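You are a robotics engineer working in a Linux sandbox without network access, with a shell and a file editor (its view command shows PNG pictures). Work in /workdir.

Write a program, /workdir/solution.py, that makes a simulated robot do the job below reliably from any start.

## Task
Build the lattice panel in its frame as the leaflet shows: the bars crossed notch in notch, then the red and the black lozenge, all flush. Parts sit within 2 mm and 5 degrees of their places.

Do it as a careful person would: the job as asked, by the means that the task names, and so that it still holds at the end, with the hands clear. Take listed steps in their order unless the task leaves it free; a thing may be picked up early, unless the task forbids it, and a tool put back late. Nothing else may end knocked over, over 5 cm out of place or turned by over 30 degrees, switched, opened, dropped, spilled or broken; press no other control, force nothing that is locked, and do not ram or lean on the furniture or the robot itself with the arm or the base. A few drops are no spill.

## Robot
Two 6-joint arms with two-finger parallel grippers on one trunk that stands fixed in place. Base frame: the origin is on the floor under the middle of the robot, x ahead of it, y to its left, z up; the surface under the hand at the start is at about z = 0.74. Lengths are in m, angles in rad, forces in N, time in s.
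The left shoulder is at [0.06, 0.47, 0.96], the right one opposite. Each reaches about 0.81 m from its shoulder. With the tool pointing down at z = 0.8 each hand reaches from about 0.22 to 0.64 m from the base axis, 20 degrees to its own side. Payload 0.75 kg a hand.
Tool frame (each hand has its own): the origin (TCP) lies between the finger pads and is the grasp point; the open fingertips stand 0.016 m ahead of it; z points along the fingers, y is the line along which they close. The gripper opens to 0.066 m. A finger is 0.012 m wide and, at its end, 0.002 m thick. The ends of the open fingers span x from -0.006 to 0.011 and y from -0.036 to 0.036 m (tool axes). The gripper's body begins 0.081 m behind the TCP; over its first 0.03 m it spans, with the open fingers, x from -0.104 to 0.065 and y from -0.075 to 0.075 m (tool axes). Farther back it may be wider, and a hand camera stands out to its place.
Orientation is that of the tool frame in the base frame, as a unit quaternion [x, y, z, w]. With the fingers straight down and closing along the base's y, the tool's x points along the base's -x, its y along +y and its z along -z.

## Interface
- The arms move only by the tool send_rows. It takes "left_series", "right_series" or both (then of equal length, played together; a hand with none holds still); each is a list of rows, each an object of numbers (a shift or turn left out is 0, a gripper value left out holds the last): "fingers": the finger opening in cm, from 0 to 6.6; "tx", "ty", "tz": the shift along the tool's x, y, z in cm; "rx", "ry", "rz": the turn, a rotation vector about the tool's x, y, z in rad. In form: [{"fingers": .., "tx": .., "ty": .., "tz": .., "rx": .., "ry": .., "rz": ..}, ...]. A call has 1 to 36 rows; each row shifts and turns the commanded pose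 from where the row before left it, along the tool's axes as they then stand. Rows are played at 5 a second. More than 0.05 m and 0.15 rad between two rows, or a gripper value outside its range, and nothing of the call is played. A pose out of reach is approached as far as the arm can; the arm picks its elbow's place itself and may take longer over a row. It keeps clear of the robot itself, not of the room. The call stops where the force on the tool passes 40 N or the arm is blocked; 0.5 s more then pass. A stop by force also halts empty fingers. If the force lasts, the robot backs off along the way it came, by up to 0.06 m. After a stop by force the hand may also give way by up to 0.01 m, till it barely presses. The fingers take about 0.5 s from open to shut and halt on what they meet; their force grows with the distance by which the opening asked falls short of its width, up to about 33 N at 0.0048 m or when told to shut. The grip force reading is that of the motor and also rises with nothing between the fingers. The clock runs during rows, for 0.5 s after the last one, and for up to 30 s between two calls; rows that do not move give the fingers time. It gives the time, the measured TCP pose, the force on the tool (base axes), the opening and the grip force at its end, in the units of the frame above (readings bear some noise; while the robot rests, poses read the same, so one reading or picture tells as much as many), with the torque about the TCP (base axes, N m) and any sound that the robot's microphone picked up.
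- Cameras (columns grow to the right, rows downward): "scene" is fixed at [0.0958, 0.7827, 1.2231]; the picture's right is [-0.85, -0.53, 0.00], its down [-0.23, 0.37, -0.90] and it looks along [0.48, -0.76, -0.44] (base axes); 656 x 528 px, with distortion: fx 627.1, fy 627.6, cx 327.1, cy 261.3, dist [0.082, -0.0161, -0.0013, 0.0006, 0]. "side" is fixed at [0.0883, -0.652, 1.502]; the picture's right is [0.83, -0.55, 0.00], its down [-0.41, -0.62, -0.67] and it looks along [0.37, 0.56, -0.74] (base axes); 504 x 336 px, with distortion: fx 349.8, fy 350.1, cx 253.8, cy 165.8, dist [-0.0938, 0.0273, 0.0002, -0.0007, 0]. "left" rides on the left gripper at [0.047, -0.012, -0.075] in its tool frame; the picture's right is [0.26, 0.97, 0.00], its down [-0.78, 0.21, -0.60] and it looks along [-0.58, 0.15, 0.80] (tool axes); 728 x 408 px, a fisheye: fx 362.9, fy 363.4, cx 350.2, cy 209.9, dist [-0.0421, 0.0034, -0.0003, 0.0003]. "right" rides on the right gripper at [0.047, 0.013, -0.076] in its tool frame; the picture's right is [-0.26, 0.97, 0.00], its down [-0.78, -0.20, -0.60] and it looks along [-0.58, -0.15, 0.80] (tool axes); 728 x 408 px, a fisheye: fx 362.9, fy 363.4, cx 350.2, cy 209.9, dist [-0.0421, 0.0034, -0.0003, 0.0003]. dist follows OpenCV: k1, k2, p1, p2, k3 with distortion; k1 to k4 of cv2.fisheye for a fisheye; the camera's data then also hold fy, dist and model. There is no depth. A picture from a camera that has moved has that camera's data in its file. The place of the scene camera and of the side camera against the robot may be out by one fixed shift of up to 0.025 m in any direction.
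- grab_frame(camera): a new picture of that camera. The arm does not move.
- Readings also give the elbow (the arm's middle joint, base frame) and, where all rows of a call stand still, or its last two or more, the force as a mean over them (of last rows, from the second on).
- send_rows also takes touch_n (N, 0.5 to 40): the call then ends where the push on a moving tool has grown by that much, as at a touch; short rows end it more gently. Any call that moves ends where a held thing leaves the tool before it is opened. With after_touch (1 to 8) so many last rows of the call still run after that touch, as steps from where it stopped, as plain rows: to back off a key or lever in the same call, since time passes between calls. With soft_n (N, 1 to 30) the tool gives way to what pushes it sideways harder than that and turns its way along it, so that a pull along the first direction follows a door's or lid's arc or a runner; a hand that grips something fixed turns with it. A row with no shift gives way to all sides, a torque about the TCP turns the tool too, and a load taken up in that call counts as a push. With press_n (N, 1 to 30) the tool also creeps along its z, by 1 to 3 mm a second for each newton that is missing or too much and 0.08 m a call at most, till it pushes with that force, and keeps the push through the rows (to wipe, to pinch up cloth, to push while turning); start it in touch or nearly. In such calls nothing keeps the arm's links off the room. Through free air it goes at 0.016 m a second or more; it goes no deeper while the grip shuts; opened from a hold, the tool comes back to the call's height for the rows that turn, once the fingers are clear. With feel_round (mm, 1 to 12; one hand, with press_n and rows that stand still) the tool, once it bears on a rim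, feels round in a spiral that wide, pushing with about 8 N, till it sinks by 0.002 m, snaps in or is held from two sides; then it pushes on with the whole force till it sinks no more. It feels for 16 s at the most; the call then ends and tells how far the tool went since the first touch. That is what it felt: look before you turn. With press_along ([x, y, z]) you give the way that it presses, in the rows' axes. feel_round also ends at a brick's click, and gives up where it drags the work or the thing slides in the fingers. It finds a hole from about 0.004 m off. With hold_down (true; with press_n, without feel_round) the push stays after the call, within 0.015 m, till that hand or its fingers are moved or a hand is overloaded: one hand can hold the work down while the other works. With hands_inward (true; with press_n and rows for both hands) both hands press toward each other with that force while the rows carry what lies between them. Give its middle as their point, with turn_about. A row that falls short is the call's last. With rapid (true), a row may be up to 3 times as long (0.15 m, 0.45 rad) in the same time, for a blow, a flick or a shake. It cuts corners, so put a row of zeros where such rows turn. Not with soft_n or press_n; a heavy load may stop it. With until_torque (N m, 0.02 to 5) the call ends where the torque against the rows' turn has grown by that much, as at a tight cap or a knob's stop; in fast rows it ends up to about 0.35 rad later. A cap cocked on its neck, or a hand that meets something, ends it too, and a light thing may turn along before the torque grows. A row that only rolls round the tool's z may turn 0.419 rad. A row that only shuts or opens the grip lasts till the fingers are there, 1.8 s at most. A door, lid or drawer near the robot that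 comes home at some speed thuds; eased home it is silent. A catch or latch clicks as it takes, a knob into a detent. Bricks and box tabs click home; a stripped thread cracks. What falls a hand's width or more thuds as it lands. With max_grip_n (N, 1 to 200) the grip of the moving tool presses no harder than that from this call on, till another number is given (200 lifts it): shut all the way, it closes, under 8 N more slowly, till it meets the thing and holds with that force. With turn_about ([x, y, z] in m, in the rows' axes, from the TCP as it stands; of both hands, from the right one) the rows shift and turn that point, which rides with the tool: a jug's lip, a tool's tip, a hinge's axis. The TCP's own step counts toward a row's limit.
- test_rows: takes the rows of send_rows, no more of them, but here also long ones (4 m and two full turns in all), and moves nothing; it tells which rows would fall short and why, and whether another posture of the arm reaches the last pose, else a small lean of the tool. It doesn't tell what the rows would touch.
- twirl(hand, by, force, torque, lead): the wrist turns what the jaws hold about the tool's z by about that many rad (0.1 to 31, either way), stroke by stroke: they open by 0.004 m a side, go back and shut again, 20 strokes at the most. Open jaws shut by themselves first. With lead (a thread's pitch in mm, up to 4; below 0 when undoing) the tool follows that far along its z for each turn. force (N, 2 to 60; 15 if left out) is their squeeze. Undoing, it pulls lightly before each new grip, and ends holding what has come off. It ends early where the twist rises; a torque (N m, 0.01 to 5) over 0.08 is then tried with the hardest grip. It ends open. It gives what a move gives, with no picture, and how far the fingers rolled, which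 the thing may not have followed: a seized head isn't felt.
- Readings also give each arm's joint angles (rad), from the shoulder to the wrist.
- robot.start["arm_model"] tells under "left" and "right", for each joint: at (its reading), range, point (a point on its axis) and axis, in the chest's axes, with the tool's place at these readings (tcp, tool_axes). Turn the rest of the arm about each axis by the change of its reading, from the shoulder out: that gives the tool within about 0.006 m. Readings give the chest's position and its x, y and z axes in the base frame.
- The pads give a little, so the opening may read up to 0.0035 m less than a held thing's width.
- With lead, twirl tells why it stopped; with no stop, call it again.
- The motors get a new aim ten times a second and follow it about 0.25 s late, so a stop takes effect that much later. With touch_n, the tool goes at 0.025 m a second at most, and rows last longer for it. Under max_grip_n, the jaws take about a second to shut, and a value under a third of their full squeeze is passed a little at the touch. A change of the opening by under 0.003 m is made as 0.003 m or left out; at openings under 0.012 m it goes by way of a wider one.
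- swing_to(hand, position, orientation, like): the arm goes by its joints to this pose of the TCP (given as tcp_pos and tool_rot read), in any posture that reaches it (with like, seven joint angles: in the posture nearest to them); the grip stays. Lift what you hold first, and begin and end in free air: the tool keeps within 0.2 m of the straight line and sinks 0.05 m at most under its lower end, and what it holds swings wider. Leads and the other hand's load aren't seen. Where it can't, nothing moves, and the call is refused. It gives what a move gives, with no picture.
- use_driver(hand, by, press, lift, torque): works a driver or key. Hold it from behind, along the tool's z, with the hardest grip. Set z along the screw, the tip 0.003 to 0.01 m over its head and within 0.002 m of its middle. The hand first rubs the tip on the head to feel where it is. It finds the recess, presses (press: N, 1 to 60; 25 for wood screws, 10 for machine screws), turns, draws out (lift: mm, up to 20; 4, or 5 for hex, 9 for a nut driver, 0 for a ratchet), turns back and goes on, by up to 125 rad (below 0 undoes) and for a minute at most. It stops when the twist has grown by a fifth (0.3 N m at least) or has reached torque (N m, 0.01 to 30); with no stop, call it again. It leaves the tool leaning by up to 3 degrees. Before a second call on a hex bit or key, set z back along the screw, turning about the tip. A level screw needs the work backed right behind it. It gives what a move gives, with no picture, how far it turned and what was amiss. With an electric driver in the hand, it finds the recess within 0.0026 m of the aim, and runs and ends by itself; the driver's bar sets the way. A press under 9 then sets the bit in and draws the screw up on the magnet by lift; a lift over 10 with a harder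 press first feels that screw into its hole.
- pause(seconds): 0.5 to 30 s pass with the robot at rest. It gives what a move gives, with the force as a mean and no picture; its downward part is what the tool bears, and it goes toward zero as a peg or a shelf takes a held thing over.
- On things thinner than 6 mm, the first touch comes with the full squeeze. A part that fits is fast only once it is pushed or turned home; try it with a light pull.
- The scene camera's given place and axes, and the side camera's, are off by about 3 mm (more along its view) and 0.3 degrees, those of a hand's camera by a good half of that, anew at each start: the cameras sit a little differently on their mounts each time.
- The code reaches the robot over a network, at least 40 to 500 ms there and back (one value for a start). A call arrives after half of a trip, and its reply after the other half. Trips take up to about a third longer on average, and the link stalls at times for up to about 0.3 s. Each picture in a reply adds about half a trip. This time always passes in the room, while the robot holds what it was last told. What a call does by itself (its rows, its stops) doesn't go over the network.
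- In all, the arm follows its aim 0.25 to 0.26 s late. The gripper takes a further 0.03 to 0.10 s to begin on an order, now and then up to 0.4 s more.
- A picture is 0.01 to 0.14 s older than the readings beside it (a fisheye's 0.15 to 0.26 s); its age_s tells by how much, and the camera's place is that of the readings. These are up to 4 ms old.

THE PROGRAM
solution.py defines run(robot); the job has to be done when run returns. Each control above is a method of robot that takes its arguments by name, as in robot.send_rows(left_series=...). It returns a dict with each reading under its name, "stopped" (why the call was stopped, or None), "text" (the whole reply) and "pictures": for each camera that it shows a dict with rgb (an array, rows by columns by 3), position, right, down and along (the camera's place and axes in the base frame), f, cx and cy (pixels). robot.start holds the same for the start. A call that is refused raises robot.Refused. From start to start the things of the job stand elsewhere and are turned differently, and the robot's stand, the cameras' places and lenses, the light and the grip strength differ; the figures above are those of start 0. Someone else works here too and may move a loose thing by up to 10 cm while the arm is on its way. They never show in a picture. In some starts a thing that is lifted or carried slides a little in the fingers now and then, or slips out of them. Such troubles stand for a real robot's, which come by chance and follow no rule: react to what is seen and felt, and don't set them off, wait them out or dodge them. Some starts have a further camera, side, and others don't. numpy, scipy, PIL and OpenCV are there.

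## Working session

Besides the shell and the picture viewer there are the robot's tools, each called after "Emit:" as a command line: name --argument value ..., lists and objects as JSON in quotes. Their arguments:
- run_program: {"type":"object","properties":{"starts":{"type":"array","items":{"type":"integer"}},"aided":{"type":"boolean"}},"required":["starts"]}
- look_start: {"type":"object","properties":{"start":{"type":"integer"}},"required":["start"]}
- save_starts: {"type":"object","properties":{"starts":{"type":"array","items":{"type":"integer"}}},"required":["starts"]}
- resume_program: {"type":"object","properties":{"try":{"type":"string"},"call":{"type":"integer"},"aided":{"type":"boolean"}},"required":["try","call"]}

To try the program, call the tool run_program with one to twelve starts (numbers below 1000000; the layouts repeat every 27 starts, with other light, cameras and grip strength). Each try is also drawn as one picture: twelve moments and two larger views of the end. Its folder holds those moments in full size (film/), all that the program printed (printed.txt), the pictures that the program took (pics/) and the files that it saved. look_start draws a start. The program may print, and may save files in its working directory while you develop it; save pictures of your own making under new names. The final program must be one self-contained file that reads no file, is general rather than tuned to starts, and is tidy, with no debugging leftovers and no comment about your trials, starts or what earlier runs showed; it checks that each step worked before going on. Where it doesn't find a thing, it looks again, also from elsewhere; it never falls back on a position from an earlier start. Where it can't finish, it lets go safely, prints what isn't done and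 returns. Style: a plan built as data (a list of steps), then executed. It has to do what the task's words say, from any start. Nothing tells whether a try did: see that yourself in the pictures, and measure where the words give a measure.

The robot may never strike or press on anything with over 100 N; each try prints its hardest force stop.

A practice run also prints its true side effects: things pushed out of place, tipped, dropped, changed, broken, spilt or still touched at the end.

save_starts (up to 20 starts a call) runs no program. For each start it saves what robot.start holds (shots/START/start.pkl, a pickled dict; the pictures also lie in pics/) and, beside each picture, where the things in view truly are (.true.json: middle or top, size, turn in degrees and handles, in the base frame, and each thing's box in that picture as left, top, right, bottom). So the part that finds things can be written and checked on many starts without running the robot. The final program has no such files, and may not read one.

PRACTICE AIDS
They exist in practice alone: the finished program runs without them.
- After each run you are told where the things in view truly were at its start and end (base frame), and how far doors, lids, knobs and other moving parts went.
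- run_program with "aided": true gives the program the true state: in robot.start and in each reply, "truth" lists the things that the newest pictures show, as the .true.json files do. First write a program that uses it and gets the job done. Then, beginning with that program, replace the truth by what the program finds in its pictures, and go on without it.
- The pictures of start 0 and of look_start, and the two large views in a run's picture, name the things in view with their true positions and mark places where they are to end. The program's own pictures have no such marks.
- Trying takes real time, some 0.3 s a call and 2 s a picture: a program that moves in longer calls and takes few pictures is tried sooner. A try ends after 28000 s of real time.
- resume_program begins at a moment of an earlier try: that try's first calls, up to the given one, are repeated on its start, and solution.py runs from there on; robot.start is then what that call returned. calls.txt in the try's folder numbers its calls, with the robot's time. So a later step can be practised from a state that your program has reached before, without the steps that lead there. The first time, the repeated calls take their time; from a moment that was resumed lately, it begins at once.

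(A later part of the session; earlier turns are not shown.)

```bash
cd /workdir; ls runs/004_start0 runs/004_start0/pics; grep -v -E '^(right_|chest|left_elbow|left_torque|left_grip_f)' runs/004_start0/printed.txt | cut -c1-420 | head -90; head -5 runs/004_start0/calls.txt | cut -c1-300
```

```text
runs/004_start0:
calls.txt
film
film.png
pics
printed.txt
solution.py

runs/004_start0/pics:
000_left.json
000_left.png
000_right.json
000_right.png
000_scene.json
000_scene.png
000_side.json
000_side.png
004_left.json
004_left.png
066_left.json
066_left.png
067_scene.json
067_scene.png
['Refused', '_answer', '_n', 'start']
zero 0.9706823825836182 clock: 0.8
left_tcp_pos: [0.3468, 0.0615, 0.9992]
left_tool_rot: [0.003, 1.0, 0.006, -0.004]
left_wrist_force: [2.0, -3.0, 1.5]
left_mean force: [1.71, -2.36, 1.14]
left_grip_width: 0.066
left_joint angles: [0.958, 0.527, 0.0, 1.012, 0.002, 1.618, 0.951]
left joints allow a turn about the tool's z of: [4.014, -2.094]
left hand would fall short: row 6, 7, 8, 9, 10 (row 6: the arm is stretched; short by 0.027 m and 0.0 rad; no clear posture reaches the last pose from here)
1.9306960105895996 clock: 2.5
left_tcp_pos: [0.4177, 0.0604, 0.8728]
left_tool_rot: [-0.003, 1.0, 0.002, -0.003]
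left_wrist_force: [-3.7, 3.9, -0.1]
left_grip_width: 0.0093
left_joint angles: [0.852, 0.768, 0.0, 1.009, 0.002, 1.37, 0.857]
left joints allow a turn about the tool's z of: [3.84, -2.094]
1.7910847663879395 taken ['left']
3.4 [0.4181, 0.0598, 0.8726] [-0.003, 1.0, 0.001, -0.002]
4.2 [0.4182, 0.0596, 0.8726] [-0.003, 1.0, 0.001, -0.002]
4.9 [0.4183, 0.0595, 0.8726] [-0.003, 1.0, 0.0, -0.002]
tx 0.05 5.7 [0.4188, 0.059, 0.8727] [-0.003, 1.0, -0.002, 0.0] [0.852, 0.771, 0.0, 1.005, 0.003, 1.363, 0.857] [0.5, -0.5, 1.2]
tx 0.05 6.5 [0.4187, 0.059, 0.8726] [-0.003, 1.0, -0.002, 0.0] [0.852, 0.771, 0.0, 1.005, 0.003, 1.363, 0.857] [-0.5, 0.1, 0.5]
tx 0.05 7.3 [0.4187, 0.059, 0.8724] [-0.003, 1.0, -0.002, 0.0] [0.852, 0.771, 0.0, 1.005, 0.003, 1.363, 0.857] [0.6, -0.5, 1.6]
tx 0.05 8.1 [0.4184, 0.0594, 0.8705] [-0.003, 1.0, -0.001, -0.001] [0.852, 0.771, 0.0, 1.012, 0.003, 1.358, 0.857] [1.2, -2.3, 1.0]
tx 0.05 8.9 [0.4183, 0.0594, 0.8704] [-0.003, 1.0, -0.001, -0.001] [0.852, 0.771, 0.0, 1.012, 0.003, 1.358, 0.857] [1.4, -1.3, 0.4]
tx 0.05 9.7 [0.4183, 0.0594, 0.8703] [-0.003, 1.0, -0.001, -0.001] [0.852, 0.771, 0.0, 1.012, 0.003, 1.358, 0.857] [1.5, -1.6, -0.5]
tx 0.05 10.4 [0.4177, 0.0603, 0.869] [-0.003, 1.0, 0.001, -0.002] [0.852, 0.771, 0.0, 1.018, 0.003, 1.358, 0.857] [3.1, -4.0, -0.3]
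tx 0.05 11.2 [0.4164, 0.0607, 0.8669] [-0.003, 1.0, 0.002, -0.004] [0.853, 0.771, 0.0, 1.025, 0.003, 1.353, 0.857] [3.7, -4.0, 0.2]
tx -0.05 12.0 [0.4163, 0.0606, 0.8669] [-0.003, 1.0, 0.002, -0.004] [0.853, 0.771, 0.0, 1.025, 0.003, 1.353, 0.857] [-1.2, 1.2, -0.5]
tx -0.05 12.8 [0.4163, 0.0606, 0.867] [-0.003, 1.0, 0.002, -0.004] [0.853, 0.771, 0.0, 1.025, 0.003, 1.353, 0.857] [-2.0, 1.0, -0.8]
tx -0.05 13.6 [0.4164, 0.0605, 0.8671] [-0.003, 1.0, 0.002, -0.004] [0.853, 0.771, 0.0, 1.025, 0.003, 1.353, 0.857] [-0.7, 1.5, -0.6]
tx -0.05 14.4 [0.4164, 0.0604, 0.8672] [-0.003, 1.0, 0.002, -0.004] [0.853, 0.771, 0.0, 1.025, 0.003, 1.354, 0.857] [-2.2, 1.7, -0.3]
tx -0.05 15.2 [0.4165, 0.0604, 0.8673] [-0.003, 1.0, 0.002, -0.003] [0.853, 0.771, 0.0, 1.023, 0.003, 1.354, 0.857] [-1.8, 1.6, -0.1]
tx -0.05 15.9 [0.4165, 0.0603, 0.8674] [-0.002, 1.0, 0.002, -0.003] [0.853, 0.771, 0.0, 1.023, 0.003, 1.354, 0.857] [-2.6, 3.7, -0.8]
tx -0.05 16.7 [0.4173, 0.0592, 0.8696] [-0.002, 1.0, 0.0, -0.002] [0.853, 0.771, 0.0, 1.014, 0.003, 1.358, 0.857] [-3.5, 3.4, -0.2]
tx -0.05 17.5 [0.4174, 0.0591, 0.8697] [-0.002, 1.0, 0.0, -0.002] [0.853, 0.771, 0.0, 1.014, 0.003, 1.358, 0.857] [-4.0, 4.1, -0.4]
ty 0.05 18.3 [0.4174, 0.0591, 0.8697] [-0.002, 1.0, 0.0, -0.002] [0.853, 0.771, 0.0, 1.014, 0.003, 1.358, 0.855] [-2.0, 3.3, -0.3]
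ty 0.05 19.1 [0.4182, 0.0598, 0.8701] [-0.002, 1.0, 0.0, -0.002] [0.852, 0.771, 0.0, 1.014, 0.003, 1.358, 0.853] [-0.2, 0.6, -0.3]
ty 0.05 19.9 [0.4184, 0.06, 0.87] [-0.002, 1.0, 0.0, -0.002] [0.852, 0.771, 0.0, 1.014, 0.003, 1.358, 0.853] [0.0, -0.3, 0.0]
ty 0.05 20.6 [0.4184, 0.0601, 0.87] [-0.002, 1.0, 0.0, -0.002] [0.852, 0.771, 0.0, 1.014, 0.003, 1.358, 0.853] [1.3, -0.6, 0.0]
ty 0.05 21.4 [0.4184, 0.0601, 0.8699] [-0.002, 1.0, 0.0, -0.002] [0.85, 0.771, 0.0, 1.014, 0.003, 1.358, 0.853] [0.0, -0.7, 0.8]
ty 0.05 22.3 [0.4192, 0.0616, 0.8689] [-0.002, 1.0, 0.001, -0.003] [0.848, 0.771, 0.0, 1.018, 0.003, 1.358, 0.85] [3.4, -3.1, 0.4]
ty 0.05 23.1 [0.4195, 0.0616, 0.8688] [-0.002, 1.0, 0.0, -0.002] [0.848, 0.771, 0.0, 1.018, 0.003, 1.356, 0.85] [2.4, -4.0, 0.7]
ty 0.05 23.9 [0.4195, 0.0617, 0.8687] [-0.002, 1.0, 0.0, -0.002] [0.848, 0.771, 0.0, 1.018, 0.003, 1.356, 0.85] [1.5, -2.4, 0.2]
ty -0.05 24.7 [0.4194, 0.0618, 0.8686] [-0.002, 1.0, 0.0, -0.003] [0.848, 0.771, 0.0, 1.018, 0.003, 1.356, 0.85] [3.0, -3.5, 1.4]
ty -0.05 25.5 [0.4194, 0.0619, 0.8686] [-0.002, 1.0, 0.0, -0.003] [0.848, 0.771, 0.0, 1.019, 0.003, 1.356, 0.85] [2.9, -1.8, 0.6]
ty -0.05 26.3 [0.4194, 0.0619, 0.8685] [-0.002, 1.0, 0.0, -0.003] [0.848, 0.771, 0.0, 1.019, 0.003, 1.356, 0.85] [2.7, -2.1, -0.4]
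ty -0.05 27.1 [0.4193, 0.062, 0.8684] [-0.002, 1.0, 0.0, -0.003] [0.848, 0.771, 0.0, 1.019, 0.003, 1.354, 0.85] [2.1, -2.5, -0.3]
ty -0.05 27.9 [0.4193, 0.062, 0.8684] [-0.002, 1.0, 0.0, -0.003] [0.848, 0.771, 0.0, 1.019, 0.003, 1.356, 0.85] [-1.2, 0.4, -0.4]
ty -0.05 28.7 [0.4193, 0.062, 0.8685] [-0.002, 1.0, 0.001, -0.003] [0.848, 0.771, 0.0, 1.019, 0.003, 1.356, 0.85] [-3.0, 3.2, -0.8]
ty -0.05 29.4 [0.4194, 0.0619, 0.8686] [-0.002, 1.0, 0.0, -0.003] [0.848, 0.771, 0.0, 1.019, 0.003, 1.356, 0.85] [-3.5, 3.0, -1.0]
ty -0.05 30.2 [0.4194, 0.0619, 0.8687] [-0.002, 1.0, 0.001, -0.003] [0.848, 0.771, 0.0, 1.018, 0.003, 1.356, 0.85] [-3.1, 3.9, -0.3]
tz 0.05 31.0 [0.4194, 0.0618, 0.8688] [-0.002, 1.0, 0.0, -0.003] [0.848, 0.771, 0.0, 1.018, 0.003, 1.358, 0.85] [-2.1, 3.6, -0.9]
tz 0.05 31.8 [0.4195, 0.0617, 0.8689] [-0.002, 1.0, 0.0, -0.003] [0.848, 0.771, 0.0, 1.018, 0.003, 1.358, 0.85] [-2.8, 3.5, 0.0]
tz 0.05 32.6 [0.4195, 0.0617, 0.869] [-0.002, 1.0, 0.0, -0.003] [0.848, 0.771, 0.0, 1.016, 0.003, 1.358, 0.85] [-1.9, 2.4, 0.1]
tz 0.05 33.4 [0.4195, 0.0616, 0.869] [-0.002, 1.0, 0.0, -0.003] [0.848, 0.771, 0.0, 1.016, 0.003, 1.358, 0.85] [-2.2, 3.4, 0.2]
tz 0.05 34.2 [0.4204, 0.0602, 0.8709] [-0.002, 1.0, -0.002, -0.001] [0.848, 0.771, 0.0, 1.011, 0.003, 1.358, 0.85] [-4.7, 4.8, 0.5]
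tz 0.05 35.0 [0.4204, 0.0601, 0.8709] [-0.002, 1.0, -0.002, -0.001] [0.848, 0.773, 0.0, 1.011, 0.003, 1.358, 0.85] [-2.3, 3.9, 0.7]
tz 0.05 35.7 [0.4204, 0.0601, 0.8709] [-0.002, 1.0, -0.002, -0.001] [0.848, 0.773, 0.0, 1.011, 0.003, 1.358, 0.85] [-2.5, 1.5, 1.1]
tz 0.05 36.5 [0.4205, 0.0599, 0.8708] [-0.002, 1.0, -0.003, 0.0] [0.848, 0.773, 0.0, 1.011, 0.003, 1.356, 0.85] [-0.2, 1.8, -0.4]
tz -0.05 37.3 [0.4206, 0.0598, 0.8707] [-0.002, 1.0, -0.003, 0.0] [0.848, 0.773, 0.0, 1.009, 0.003, 1.356, 0.85] [-1.9, 3.3, 0.5]
tz -0.05 38.1 [0.4206, 0.0597, 0.8706] [-0.002, 1.0, -0.003, 0.0] [0.848, 0.773, 0.0, 1.009, 0.003, 1.356, 0.85] [-2.3, 2.3, 0.7]
tz -0.05 38.9 [0.4206, 0.0597, 0.8706] [-0.002, 1.0, -0.003, 0.0] [0.848, 0.773, 0.0, 1.009, 0.003, 1.356, 0.85] [-3.2, 3.9, -0.5]
tz -0.05 39.7 [0.4207, 0.0598, 0.8702] [-0.002, 1.0, -0.003, 0.0] [0.848, 0.773, 0.0, 1.009, 0.003, 1.356, 0.85] [-4.2, 4.6, -0.5]
tz -0.05 40.5 [0.4207, 0.0598, 0.8701] [-0.002, 1.0, -0.003, 0.0] [0.848, 0.773, 0.0, 1.009, 0.003, 1.356, 0.85] [-0.4, 0.4, 0.0]
tz -0.05 41.3 [0.4206, 0.0598, 0.8701] [-0.002, 1.0, -0.003, 0.0] [0.848, 0.773, 0.0, 1.009, 0.003, 1.356, 0.85] [-0.4, 0.3, 0.3]
tz -0.05 42.0 [0.4206, 0.0598, 0.87] [-0.002, 1.0, -0.003, 0.0] [0.848, 0.773, 0.0, 1.009, 0.003, 1.356, 0.85] [-0.6, 0.7, 0.1]
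tz -0.05 42.8 [0.4202, 0.0602, 0.87] [-0.002, 1.0, -0.001, -0.001] [0.848, 0.775, 0.0, 1.009, 0.003, 1.36, 0.85] [-2.7, 2.5, -0.2]
clock: 44.4
left_tcp_pos: [0.4203, 0.0601, 0.8701]
left_tool_rot: [-0.002, 1.0, -0.001, -0.001]
left_wrist_force: [-1.2, 3.1, 0.0]
left_mean force: [-2.47, 2.74, -0.68]
left_grip_width: 0.0093
left_joint angles: [0.848, 0.775, 0.0, 1.007, 0.003, 1.36, 0.85]
clock: 45.4
left_tcp_pos: [0.4214, 0.0586, 0.8284]
left_tool_rot: [-0.002, 1.0, -0.005, 0.002]
left_wrist_force: [0.2, -0.6, 1.4]
left_grip_width: 0.0093
left_joint angles: [0.848, 0.822, 0.0, 1.063, 0.003, 1.248, 0.85]
left joints allow a turn about the tool's z of: [3.84, -2.094]
1 0.8 s send_rows
2 0.9 s test_rows
3 2.5 s send_rows
4 2.5 s grab_frame
5 3.4 s send_rows
```

```bash
cd /workdir; python3 -c "
import cv2,numpy as np
ims=[cv2.resize(cv2.imread(f'runs/004_start0/pics/{n}_left.png'),None,fx=2,fy=2,interpolation=cv2.INTER_CUBIC) for n in ('004','066')]
cv2.imwrite('v/b.png',np.vstack(ims))
"
```

```text
(no output)
```

View /workdir/v/b.png

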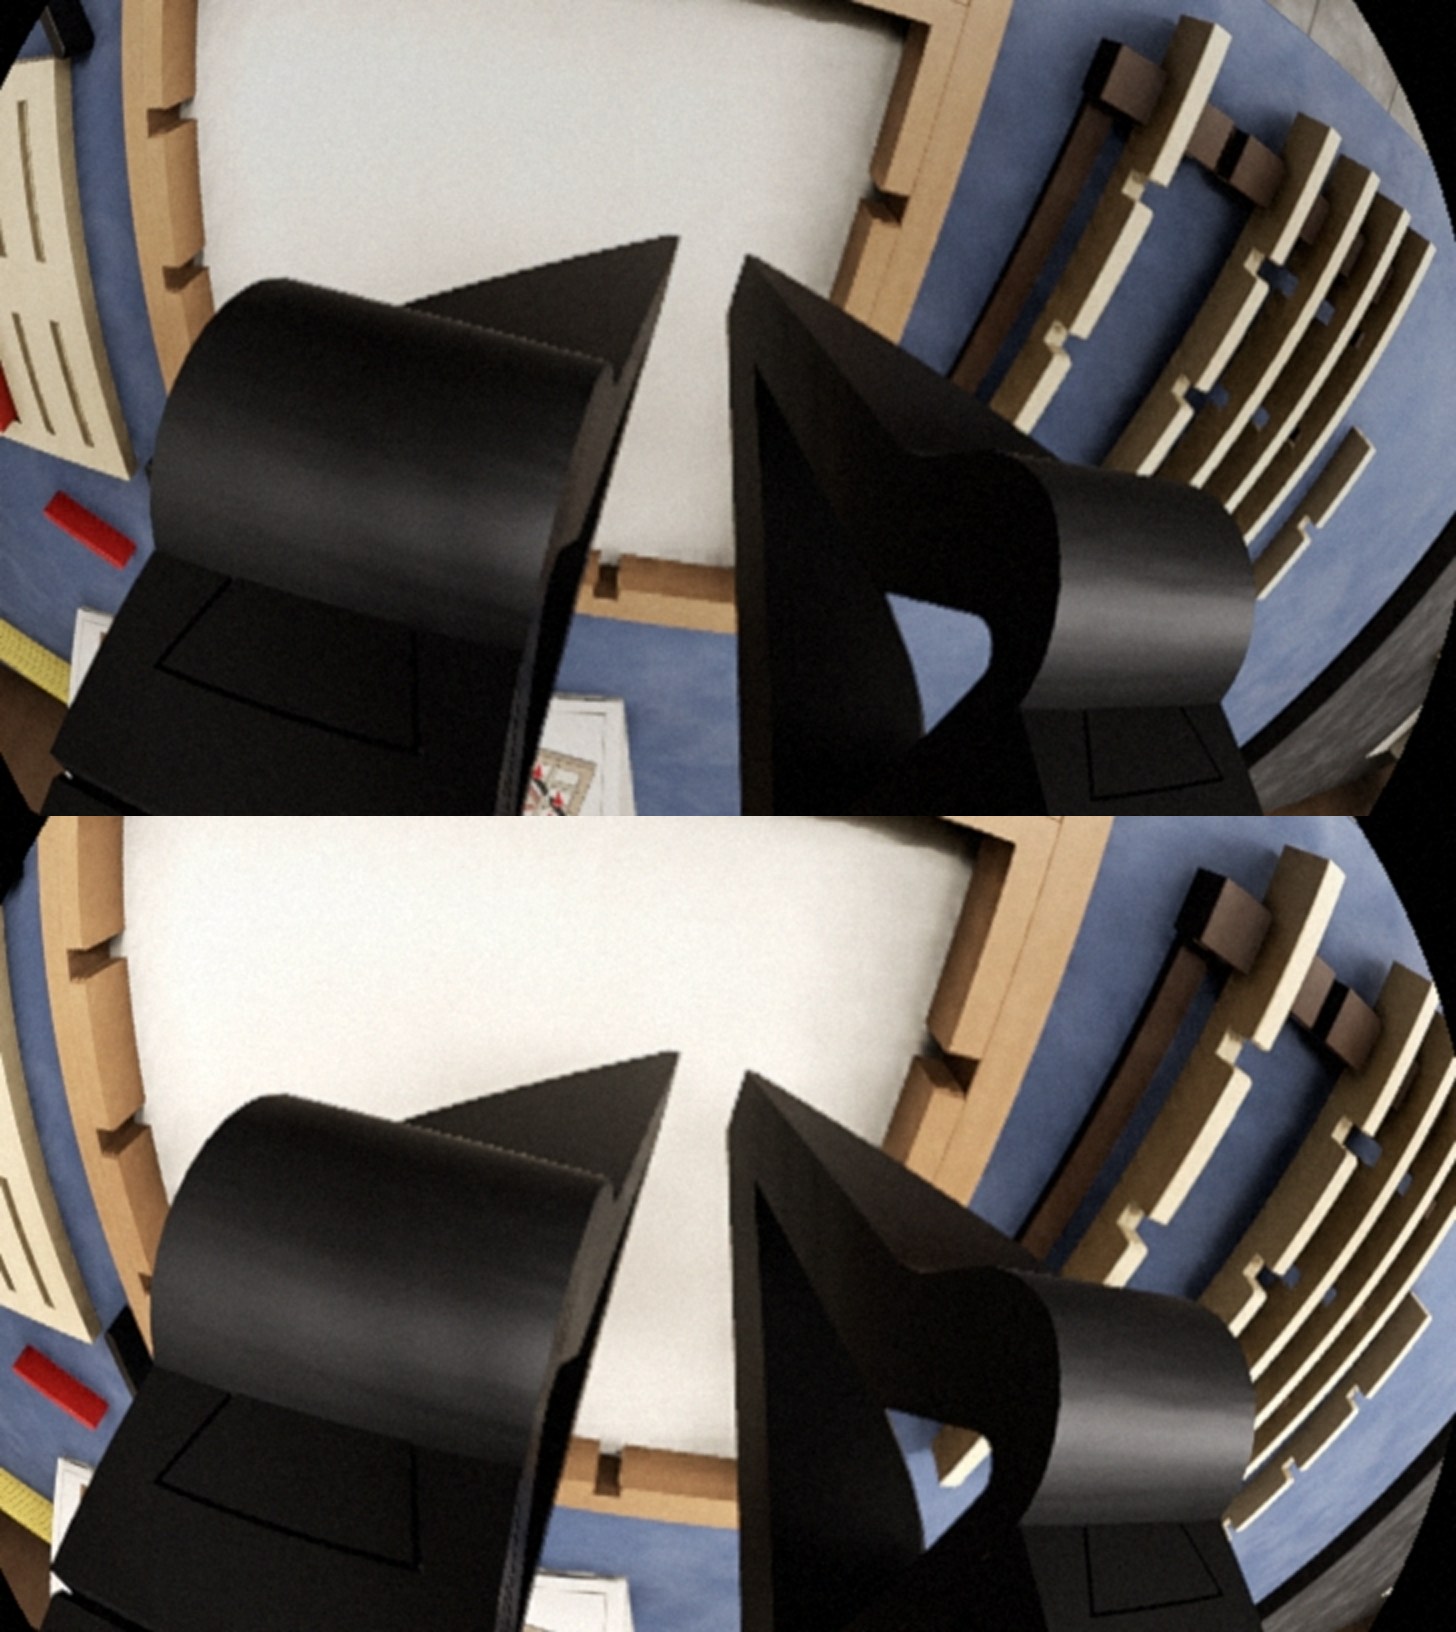

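View /workdir/runs/004_start0/film.png

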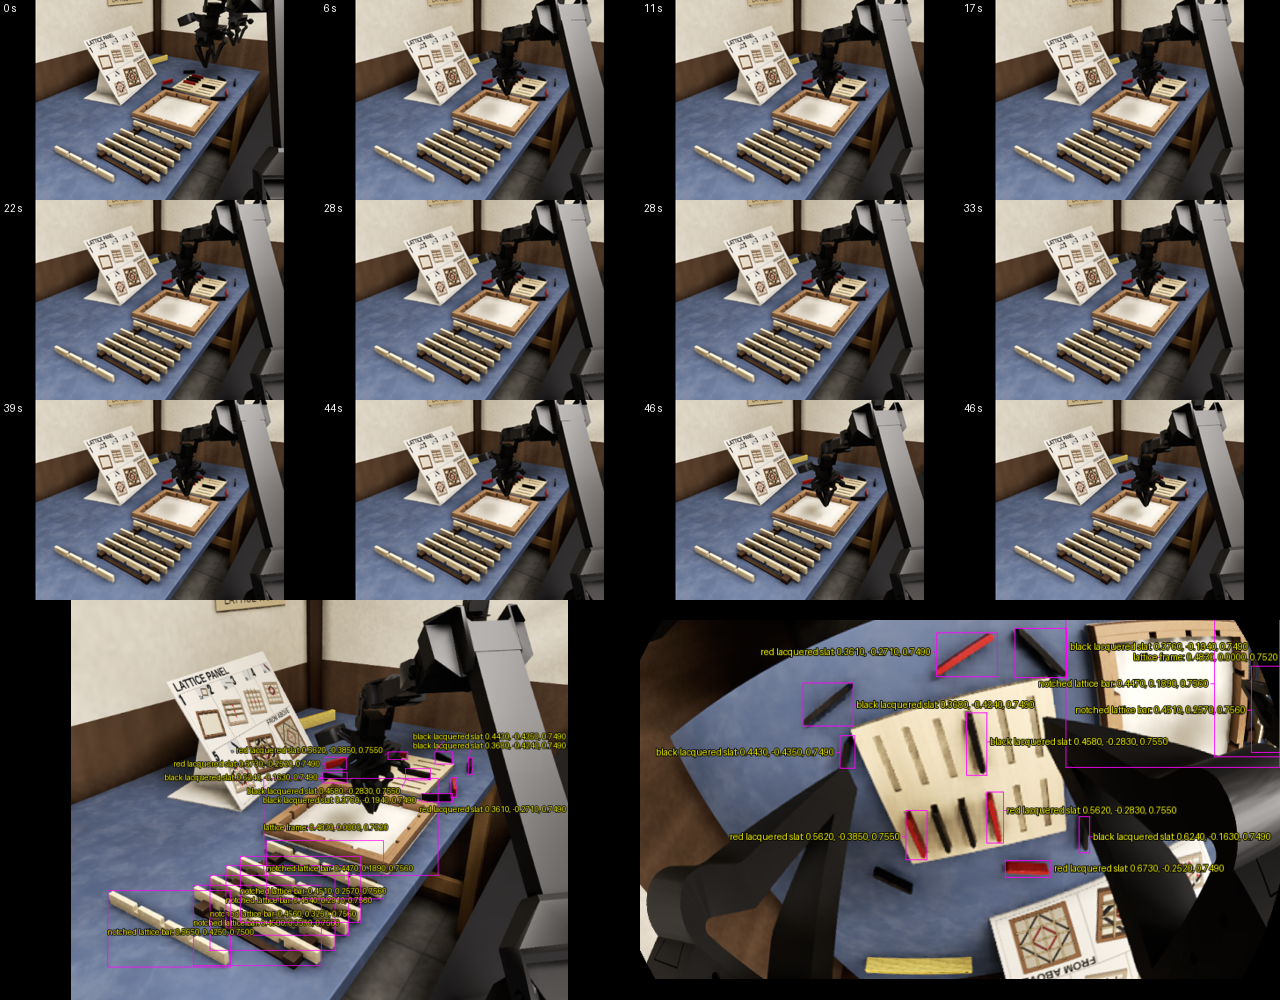

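```bash
cd /workdir; python3 -c "import mujoco" 2>&1 | tail -1; mkdir -p dev; cat > dev/k0.py <<'E'
import time, pickle, numpy as np
from scipy.spatial.transform import Rotation as Rot
def rot(v): return Rot.from_rotvec(v).as_matrix()
def rx(a): return rot([a,0,0])
def ry(a): return rot([0,a,0])
def rz(a): return rot([0,0,a])
def T(R=np.eye(3),p=(0,0,0)):
    M=np.eye(4);M[:3,:3]=R;M[:3,3]=p;return M
UP,BEND,FORE,HAND=0.30585,0.196,0.300,0.1998
SH={'left':np.array([0.06,0.47,0.96]),'right':np.array([0.06,-0.47,0.96])}
SG={'left':np.array([-1,1,1,-1,1,-1.]),'right':np.ones(6)}
def fk(h,q):
    R1=rz(q[0]); e=SH[h]+R1@ry(q[1]+BEND)@[0,0,UP]
    R3=R1@ry(q[1]+q[2]); w=e+R3@[0,0,FORE]
    R=R3@rz(q[3])@ry(q[4])@rz(q[5])
    return T(R,w+R[:,2]*HAND)
def ik(h,M):
    w=M[:3,3]-M[:3,2]*HAND-SH[h]; d=np.linalg.norm(w)
    c=(d*d-UP*UP-FORE*FORE)/(2*UP*FORE)
    if c>1: return None
    b=np.arccos(c); q0=np.arctan2(w[1],w[0])
    a=np.arctan2(np.hypot(w[0],w[1]),w[2])-np.arctan2(FORE*np.sin(b),UP+FORE*np.cos(b))
    A=(rz(q0)@ry(a+b)).T@M[:3,:3]
    return np.array([q0,a-BEND,b+BEND,np.arctan2(A[1,2],A[0,2]),np.arccos(A[2,2]),np.arctan2(A[2,1],-A[2,0])])
def pose(r,h): return T(Rot.from_quat(r[h+'_tool_rot']).as_matrix(),r[h+'_tcp_pos'])
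def rows(A,B,fingers=None,step=0.03,n=None):
    rv=Rot.from_matrix(A[:3,:3].T@B[:3,:3]).as_rotvec(); dp=B[:3,3]-A[:3,3]
    n=n or max(1,int(np.ceil(max(np.linalg.norm(dp)/step,np.linalg.norm(rv)/0.14))))
    out=[];R=A[:3,:3]
    for i in range(n):
        d=R.T@dp/n*100
        row=dict(tx=d[0],ty=d[1],tz=d[2],rx=rv[0]/n,ry=rv[1]/n,rz=rv[2]/n)
        if fingers is not None: row['fingers']=fingers
        out.append({k:float(v) for k,v in row.items()});R=R@rot(rv/n)
    return out
DOWN=np.diag([-1.,1,-1])
def tool(p,yaw=0,lean=0,side=0):
    return T(rz(np.radians(yaw))@rx(np.radians(side))@ry(-np.radians(lean))@DOWN,p)
class Rig:
    def __init__(s,robot):
        s.robot=robot;s.r=robot.start;s.cmd={h:pose(s.r,h) for h in SH};s.log=[]
    def note(s,tag,**k):
        s.log.append(dict(tag=tag,r={a:b for a,b in s.r.items() if a!='pictures'},cmd=dict(s.cmd),**k))
    def swing(s,h,M):
        s.r=s.robot.swing_to(hand=h,position=M[:3,3].tolist(),orientation=Rot.from_matrix(M[:3,:3]).as_quat().tolist());s.cmd[h]=M;s.note('swing',h=h)
    def go(s,h,M,fingers=None,step=0.03,tag='go',n=None,still=0,**k):
        s.r=s.robot.send_rows(**{h+'_series':rows(s.cmd[h],M,fingers,step,n)+[{}]*still},**k);s.cmd[h]=M;s.note(tag,h=h)
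        if s.r['stopped']: print('STOP',s.r['stopped'])
    def pic(s,c,tag='pic'):
        p=s.robot.grab_frame(camera=c)['pictures'][c];s.note(tag,h=c,pic=p);return p
    def save(s): pickle.dump(s.log,open('log.pkl','wb'))
E
cat > dev/e2.py <<'E'
def run(robot):
    g=Rig(robot)
    for h,sg in (('left',1),('right',-1)):
        M=tool([0.40,0.06*sg,0.85],-45*sg,0)
        g.swing(h,M)
        q0=ik(h,M)
        if h=='left':
          q=q0.copy()
          for d,n in ((1,14),(-1,28),(1,20)):
            for i in range(n):
                q=q+d*0.0015*np.array([1,1,1,1.5,1.5,2]);g.go(h,fk(h,q),tag='stair')
        for p,yaw,lean,side in [((.42,.06,.95),0,0,0),((.42,.06,.85),0,0,0),((.42,.06,.82),-45,0,0),((.44,.09,.82),-90,0,0),((.44,.09,.82),-135,0,0),((.42,.08,.82),45,0,0),((.42,.08,.82),90,0,0),
              ((.5,.03,.82),-45,25,0),((.56,.03,.82),-45,35,0),((.5,.06,.82),-90,25,0),((.46,-.02,.82),0,30,0),((.46,0,.86),0,0,-20),((.40,.15,.9),-90,-20,0),((.36,.15,.9),-90,0,0),((.36,.25,1.0),-90,0,0),((.5,.3,1.0),-120,0,0),((.5,.3,.83),0,0,0),((.42,.35,.80),0,0,0),((.40,.3,1.0),0,0,0)]:
            M=tool([p[0],p[1]*sg,p[2]],yaw*sg,lean,side*sg)
            q=ik(h,M)
            if q is None: print('no',p);continue
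            qc=ik(h,g.cmd[h])
            if abs(q[5]-qc[5])>2.5:
                g.go(h,fk(h,(q+qc)/2))
            g.go(h,M,still=1);g.pic(h)
        g.go(h,tool([0.3,0.35*sg,1.0],0,0))
    g.save()
E
cat dev/k0.py dev/e2.py > solution.py; python3 -c "
exec(open('dev/k0.py').read())
d=pickle.load(open('shots/0/start.pkl','rb'))
for h in SH:
    q=np.delete(d['arm_model'][h]['at'],2)*SG[h]
    print(fk(h,q).round(4),ik(h,pose(d,h)),q)
print(tool([0,0,0],0,30).round(2),tool([0,0,0],0,0,-20).round(2))
"
```

```text
[[-0.9999  0.0071 -0.0112  0.3464]
 [ 0.007   0.9999  0.0135  0.0618]
 [ 0.0113  0.0134 -0.9998  0.999 ]
 [ 0.      0.      0.      1.    ]] [-9.58858432e-01  5.27729813e-01  1.01011238e+00 -7.42668839e-05
  1.62095438e+00 -9.50861561e-01] [-9.58530e-01  5.26740e-01  1.01264e+00 -1.40000e-03  1.61967e+00
 -9.51550e-01]
[[-0.9999 -0.0034 -0.0112  0.363 ]
 [-0.0033  1.     -0.0078 -0.2907]
 [ 0.0112 -0.0078 -0.9999  0.991 ]
 [ 0.      0.      0.      1.    ]] [ 0.53457488  0.01021452  1.79124289 -0.00184541  1.35281429  0.53298539] [ 5.34770e-01  1.06500e-02  1.79088e+00 -1.05000e-03  1.35368e+00
  5.31630e-01]
[[-0.87  0.    0.5   0.  ]
 [ 0.    1.    0.    0.  ]
 [-0.5   0.   -0.87  0.  ]
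 [ 0.    0.    0.    1.  ]] [[-1.    0.    0.    0.  ]
 [ 0.    0.94 -0.34  0.  ]
 [ 0.   -0.34 -0.94  0.  ]
 [ 0.    0.    0.    1.  ]]
```

Emit:
run_program --starts '[0]'

```text
start 0: the program ran to its end; ended at 153 s after 144 calls; force stops 0; side effects: none; picture: runs/005_start0/film.png
truly, at the start (base frame, m): lattice frame middle [0.483, 0.0, 0.752], turned -88.0 degrees; notched lattice bar middle [0.458, 0.359, 0.756], turned -4.0 degrees; notched lattice bar middle [0.456, 0.325, 0.756], turned -4.0 degrees; notched lattice bar middle [0.454, 0.291, 0.756], turned -4.0 degrees; notched lattice bar middle [0.451, 0.257, 0.756], turned -4.0 degrees; notched lattice bar middle [0.565, 0.425, 0.75], turned 179.0 degrees; notched lattice bar middle [0.447, 0.189, 0.756], turned -4.0 degrees; red lacquered slat middle [0.361, -0.271, 0.749], turned -69.0 degrees; red lacquered slat middle [0.673, -0.252, 0.749], turned -112.0 degrees; red lacquered slat middle [0.562, -0.283, 0.755], turned 0.0 degrees; red lacquered slat middle [0.562, -0.385, 0.755], turned 0.0 degrees; black lacquered slat middle [0.368, -0.424, 0.749], turned -74.0 degrees; black lacquered slat middle [0.458, -0.283, 0.755], turned 0.0 degrees; black lacquered slat middle [0.376, -0.194, 0.749], turned 34.0 degrees; black lacquered slat middle [0.443, -0.435, 0.749], turned 145.0 degrees; black lacquered slat middle [0.624, -0.163, 0.749], turned 180.0 degrees
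truly, at the end (base frame, m): lattice frame middle [0.483, 0.0, 0.752], turned -88.0 degrees; notched lattice bar middle [0.458, 0.359, 0.756], turned -4.0 degrees; notched lattice bar middle [0.456, 0.325, 0.756], turned -4.0 degrees; notched lattice bar middle [0.454, 0.291, 0.756], turned -4.0 degrees; notched lattice bar middle [0.451, 0.257, 0.756], turned -4.0 degrees; notched lattice bar middle [0.565, 0.425, 0.75], turned 179.0 degrees; notched lattice bar middle [0.447, 0.189, 0.756], turned -4.0 degrees; red lacquered slat middle [0.361, -0.271, 0.749], turned -69.0 degrees; red lacquered slat middle [0.673, -0.252, 0.749], turned -112.0 degrees; red lacquered slat middle [0.562, -0.283, 0.755], turned 0.0 degrees; red lacquered slat middle [0.562, -0.385, 0.755], turned 0.0 degrees; black lacquered slat middle [0.368, -0.424, 0.749], turned -74.0 degrees; black lacquered slat middle [0.458, -0.283, 0.755], turned 0.0 degrees; black lacquered slat middle [0.376, -0.194, 0.749], turned 34.0 degrees; black lacquered slat middle [0.443, -0.435, 0.749], turned 145.0 degrees; black lacquered slat middle [0.624, -0.163, 0.749], turned 180.0 degrees
```

```bash
cd /workdir; ls runs/005_start0; cat > dev/plot.py <<'E'
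import numpy as np,cv2
def plot(series,fn,W=620,H=300,cols=3):
    tiles=[]
    for title,curves in series:
        im=np.full((H,W,3),255,np.uint8)
        xs=np.concatenate([np.asarray(c[0],float) for c in curves]);ys=np.concatenate([np.asarray(c[1],float) for c in curves])
        x0,x1,y0,y1=xs.min(),xs.max()+1e-9,ys.min(),ys.max()+1e-9
        f=lambda x,y:(int(50+(x-x0)/(x1-x0)*(W-60)),int(H-20-(y-y0)/(y1-y0)*(H-45)))
        for t in np.linspace(y0,y1,6):
            cv2.line(im,f(x0,t),f(x1,t),(225,225,225));cv2.putText(im,'%.3g'%t,(0,f(x0,t)[1]+4),0,0.4,(0,0,0))
        for t in np.linspace(x0,x1,6): cv2.putText(im,'%.3g'%t,(f(t,y0)[0]-15,H-5),0,0.4,(0,0,0))
        for c,col in zip(curves,[(255,0,0),(0,0,255),(0,150,0),(0,0,0),(200,0,200),(0,160,200)]*3):
            P=[f(x,y) for x,y in zip(c[0],c[1])]
            if len(c)<3: cv2.polylines(im,[np.array(P)],False,col,1,cv2.LINE_AA)
            for p in P: cv2.circle(im,p,2,col,-1)
        cv2.putText(im,title,(55,15),0,0.5,(0,0,0));tiles.append(im)
    while len(tiles)%cols: tiles.append(tiles[0]*0+255)
    cv2.imwrite(fn,np.vstack([np.hstack(tiles[i:i+cols]) for i in range(0,len(tiles),cols)]))
E
python3 -c "
exec(open('dev/k0.py').read());exec(open('dev/plot.py').read())
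np.set_printoptions(precision=1,suppress=True,linewidth=160)
L=pickle.load(open('runs/005_start0/log.pkl','rb'))
S=[l for l in L if l['tag']=='stair']
c=np.array([ik('left',l['cmd']['left']) for l in S]);m=np.array([np.delete(l['r']['left_joint angles'],2)*SG['left'] for l in S])
m2=np.array([ik('left',pose(l['r'],'left')) for l in S])
t=np.arange(len(S))
plot([('j%d'%j,[(t,1e3*(c[:,j]-c[0,j])),(t,1e3*(m[:,j]-c[0,j])),(t,1e3*(m2[:,j]-c[0,j]))]) for j in range(6)],'v/a.png',W=500)
for l in L:
    if l['tag'] in('go','swing'):
        h=l['h'];print(h[0],l['tag'],1e3*(ik(h,l['cmd'][h])-np.delete(l['r'][h+'_joint angles'],2)*SG[h]),1e3*(pose(l['r'],h)[:3,3]-l['cmd'][h][:3,3]),l['r'][h+'_wrist_force'])
"
```

```text
calls.txt
film
film.png
log.pkl
pics
printed.txt
solution.py
l swing [ 1.5 -7.4  5.1  2.  -9.1  7.9] [-1.9  0.4 -3.2] [1.0, -1.1, 1.6]
l go [  4.8 -27.  -10.8  -2.   -2.6  -2.2] [ -4.    0.7 -18.5] [-1.9, 1.8, -1.5]
l go [  1.8 -13.    7.9  -2.   -7.4  -2.2] [-1.2  0.3 -4.9] [0.7, -1.6, 0.6]
l go [  1.8 -10.    2.3  -2.   -4.7   0.2] [-1.3  1.  -4.8] [0.9, -1.2, 1.1]
l go [  1.6 -35.1  -6.1  -2.    2.8   7.4] [ -5.2   4.2 -20.3] [4.5, -5.3, -1.7]
l go [  1.6 -33.1  -2.1  -2.   -2.2   1.8] [ -5.1   4.  -18.9] [3.7, -3.9, -0.9]
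l go [ -0.4 -37.5  -1.4  -2.   -3.5 -11. ] [ -3.9   5.4 -20.6] [3.7, -4.6, -2.1]
l go [ -1.4 -35.8  -5.8   0.    3.2  -6.8] [ -3.5   5.7 -20.4] [5.3, -5.7, -1.8]
l go [ -1.4 -35.8  -5.8   0.    6.2  -8.2] [ -3.6   4.9 -19.9] [3.6, -3.9, -1.8]
l go [  1.6  -9.3 -13.3   3.   -7.1  -5. ] [ -5.2   3.9 -11. ] [-3.8, 3.6, 1.3]
l go [  0.6 -10.7 -10.1  -1.9  -8.6   3.9] [ -4.3   4.2 -12.6] [-4.5, 3.4, 0.7]
l go [  4.  -36.7 -11.7  -1.4   6.9  -0.5] [ -7.4   4.4 -25.9] [0.8, 0.4, -1.7]
l go [ -2.3  -6.1 -21.7  10.7  11.9  -8.4] [ -3.    4.  -11.4] [-3.9, 5.8, 1.5]
l go [ -3.5 -37.2 -15.6  -5.    4.5  -3.4] [ -3.    7.4 -28.3] [2.8, -4.1, -1.6]
l go [ -5.7 -36.5  -5.2   2.3   4.4   1.5] [ -0.8   3.6 -18.6] [5.7, -5.7, 0.0]
l go [  1.4 -31.2   0.4  -5.   -4.6   3.2] [ -1.4   2.3 -13.4] [2.7, -4.5, 0.2]
l go [ -4.7 -22.4 -10.6  -2.    5.6  -3. ] [  0.6   1.8 -11.3] [2.8, -2.2, -0.2]
l go [ -0.7  -8.8 -15.7  -2.    5.1  -0.3] [-1.5  1.3 -8.8] [-5.4, 2.2, -1.6]
l go [ -0.7  -8.4   1.6   2.   -6.7 -10.7] [-1.5  0.7 -4.1] [0.9, -1.0, 1.5]
l go [ -0.8 -26.4   3.2   2.  -10.2  -5.8] [-5.   1.5 -9.2] [2.9, -0.8, -2.7]
l go [ -6.6 -22.3 -15.    2.   -1.2 -14.6] [ -1.9   3.5 -12.8] [-0.2, 0.3, -2.4]
l go [ -6.6 -23.3   2.7   2.    1.2 -13.6] [ 2.2  0.6 -5.5] [3.1, -0.5, 0.7]
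r swing [ -1.5  -4.4 -18.9   0.   -2.1  -4.9] [-4.7 -4.5 -7.4] [-3.0, -4.8, 0.0]
r go [ -4.8 -13.  -11.8   0.   -0.6   4.2] [ -3.6  -0.4 -10.9] [-4.4, -4.2, -1.8]
r go [ -4.8 -10.    6.9   0.   -9.4   4.2] [-2.7  0.8 -3.1] [1.6, 0.6, 1.5]
r go [-2.8 -7.  -1.7  2.  -4.7 -8.2] [-2.4 -0.6 -3.7] [0.7, 0.9, 1.2]
r go [ -1.6 -39.1   5.9  -2.   -9.2  -1.4] [ -4.7  -2.7 -18.4] [3.8, 5.1, -2.2]
r go [ -1.6 -37.1  -2.1   3.   -2.2  -6.8] [ -5.2  -4.4 -20.4] [1.5, 2.0, -1.9]
r go [  4.4 -37.5  -5.4  -2.    0.5  10. ] [ -3.1  -6.4 -21.1] [4.6, 3.6, -2.2]
r go [  5.4 -33.8 -10.8  -3.    3.2   4.8] [ -3.9  -7.1 -20.5] [0.6, 0.2, -0.6]
r go [  3.4 -31.8  -5.8   2.   -3.8   7.2] [ -3.6  -7.  -18.6] [-1.4, -2.4, -1.2]
r go [ -1.6  -3.3 -22.3   3.   -2.1   0. ] [ -5.8  -4.9 -10.1] [-4.3, -3.3, 1.7]
r go [ -1.6  -9.7 -10.1   5.9 -12.6  -8.9] [ -5.5  -3.4 -11.9] [-5.4, -4.0, 0.6]
r go [ -4.  -38.7 -11.7   7.4   0.9  -3.5] [ -8.9  -4.6 -27. ] [0.0, -0.1, -2.8]
r go [  3.3   0.9 -30.7  -3.7  13.9  -1.6] [ -2.2  -5.4 -10.1] [-3.5, -6.4, 1.3]
r go [  3.5 -37.2 -21.6   0.    7.5   3.4] [ -3.4  -7.9 -29.8] [2.1, 1.8, -2.9]
r go [  3.7 -32.5  -5.2  -2.3  -0.6  -1.5] [ -1.8  -3.3 -15.7] [5.3, 5.8, -0.5]
r go [ -2.4 -31.2   4.4   7.  -11.6  -4.2] [ -1.9  -2.1 -12.6] [4.2, 4.8, -0.4]
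r go [ -2.3 -26.4  -0.6   5.    3.6  -3. ] [ 0.9  0.8 -9.9] [3.7, 2.9, 0.1]
r go [ -1.3  -3.8 -23.7   3.   12.1  -2.7] [-2.9 -0.7 -9.1] [-4.9, -1.4, -1.8]
r go [ 0.7 -5.4  1.6  0.  -6.7  8.7] [-1.3 -0.2 -2.1] [0.5, 0.3, 0.2]
r go [  0.8 -28.4   6.2  -2.  -11.2   3.8] [-4.2 -1.3 -9.2] [4.0, 1.0, -2.0]
r go [  7.6 -27.3  -4.   -2.   -6.2  11.6] [  0.   -3.6 -12. ] [-0.2, -0.1, -2.3]
r go [  7.6 -14.3   0.7  -2.   -5.8   9.6] [ 0.6 -1.8 -3.2] [2.5, 0.6, 1.4]
```

View /workdir/v/a.png

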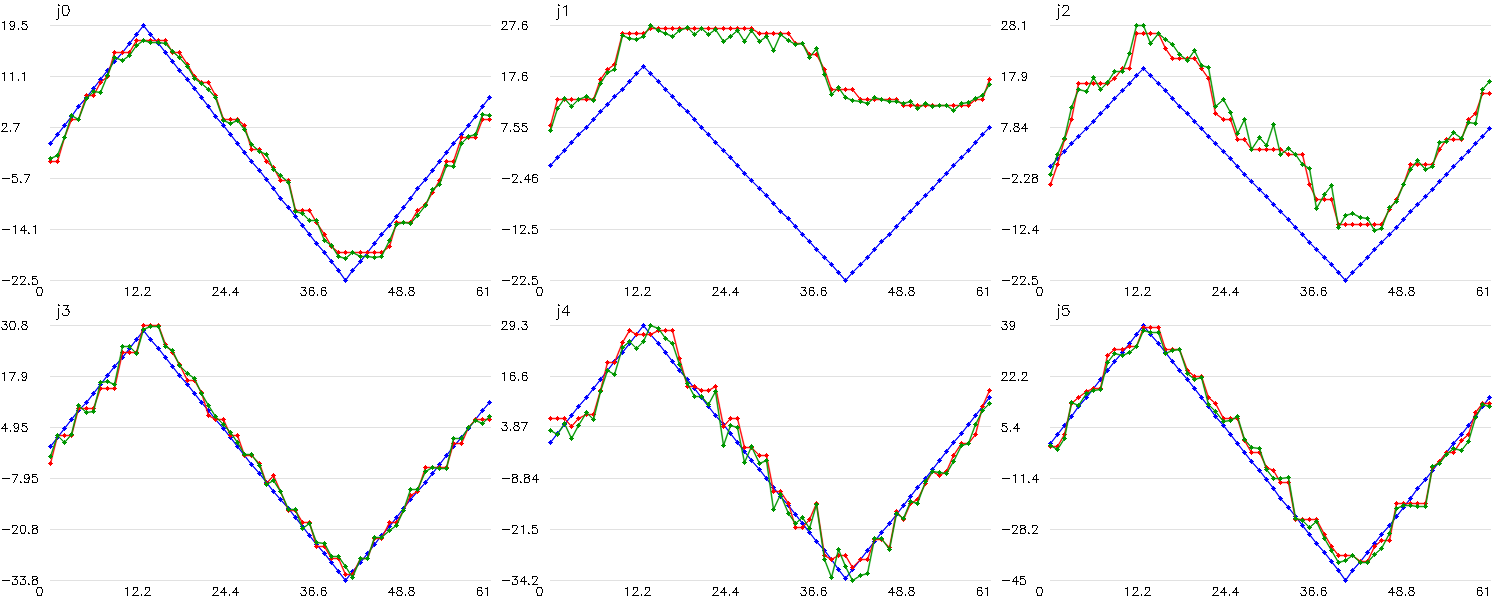

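```bash
cd /workdir; python3 -c "
exec(open('dev/k0.py').read())
import cv2
L=pickle.load(open('runs/005_start0/log.pkl','rb'))
P=[l for l in L if l['tag']=='pic']
ims=[P[i]['pic']['rgb'][...,::-1] for i in (2,3,5,7,8,10,16,17)]
cv2.imwrite('v/b.png',np.vstack([np.hstack(ims[i*2:i*2+2]) for i in range(4)]))
ims=[cv2.resize(P[17]['pic']['rgb'][0:200,200:560,::-1],None,fx=4,fy=4,interpolation=cv2.INTER_CUBIC),cv2.resize(P[10]['pic']['rgb'][0:160,200:560,::-1],None,fx=4,fy=4,interpolation=cv2.INTER_CUBIC)]
cv2.imwrite('v/a.png',np.vstack(ims))
"
```

```text
(no output)
```

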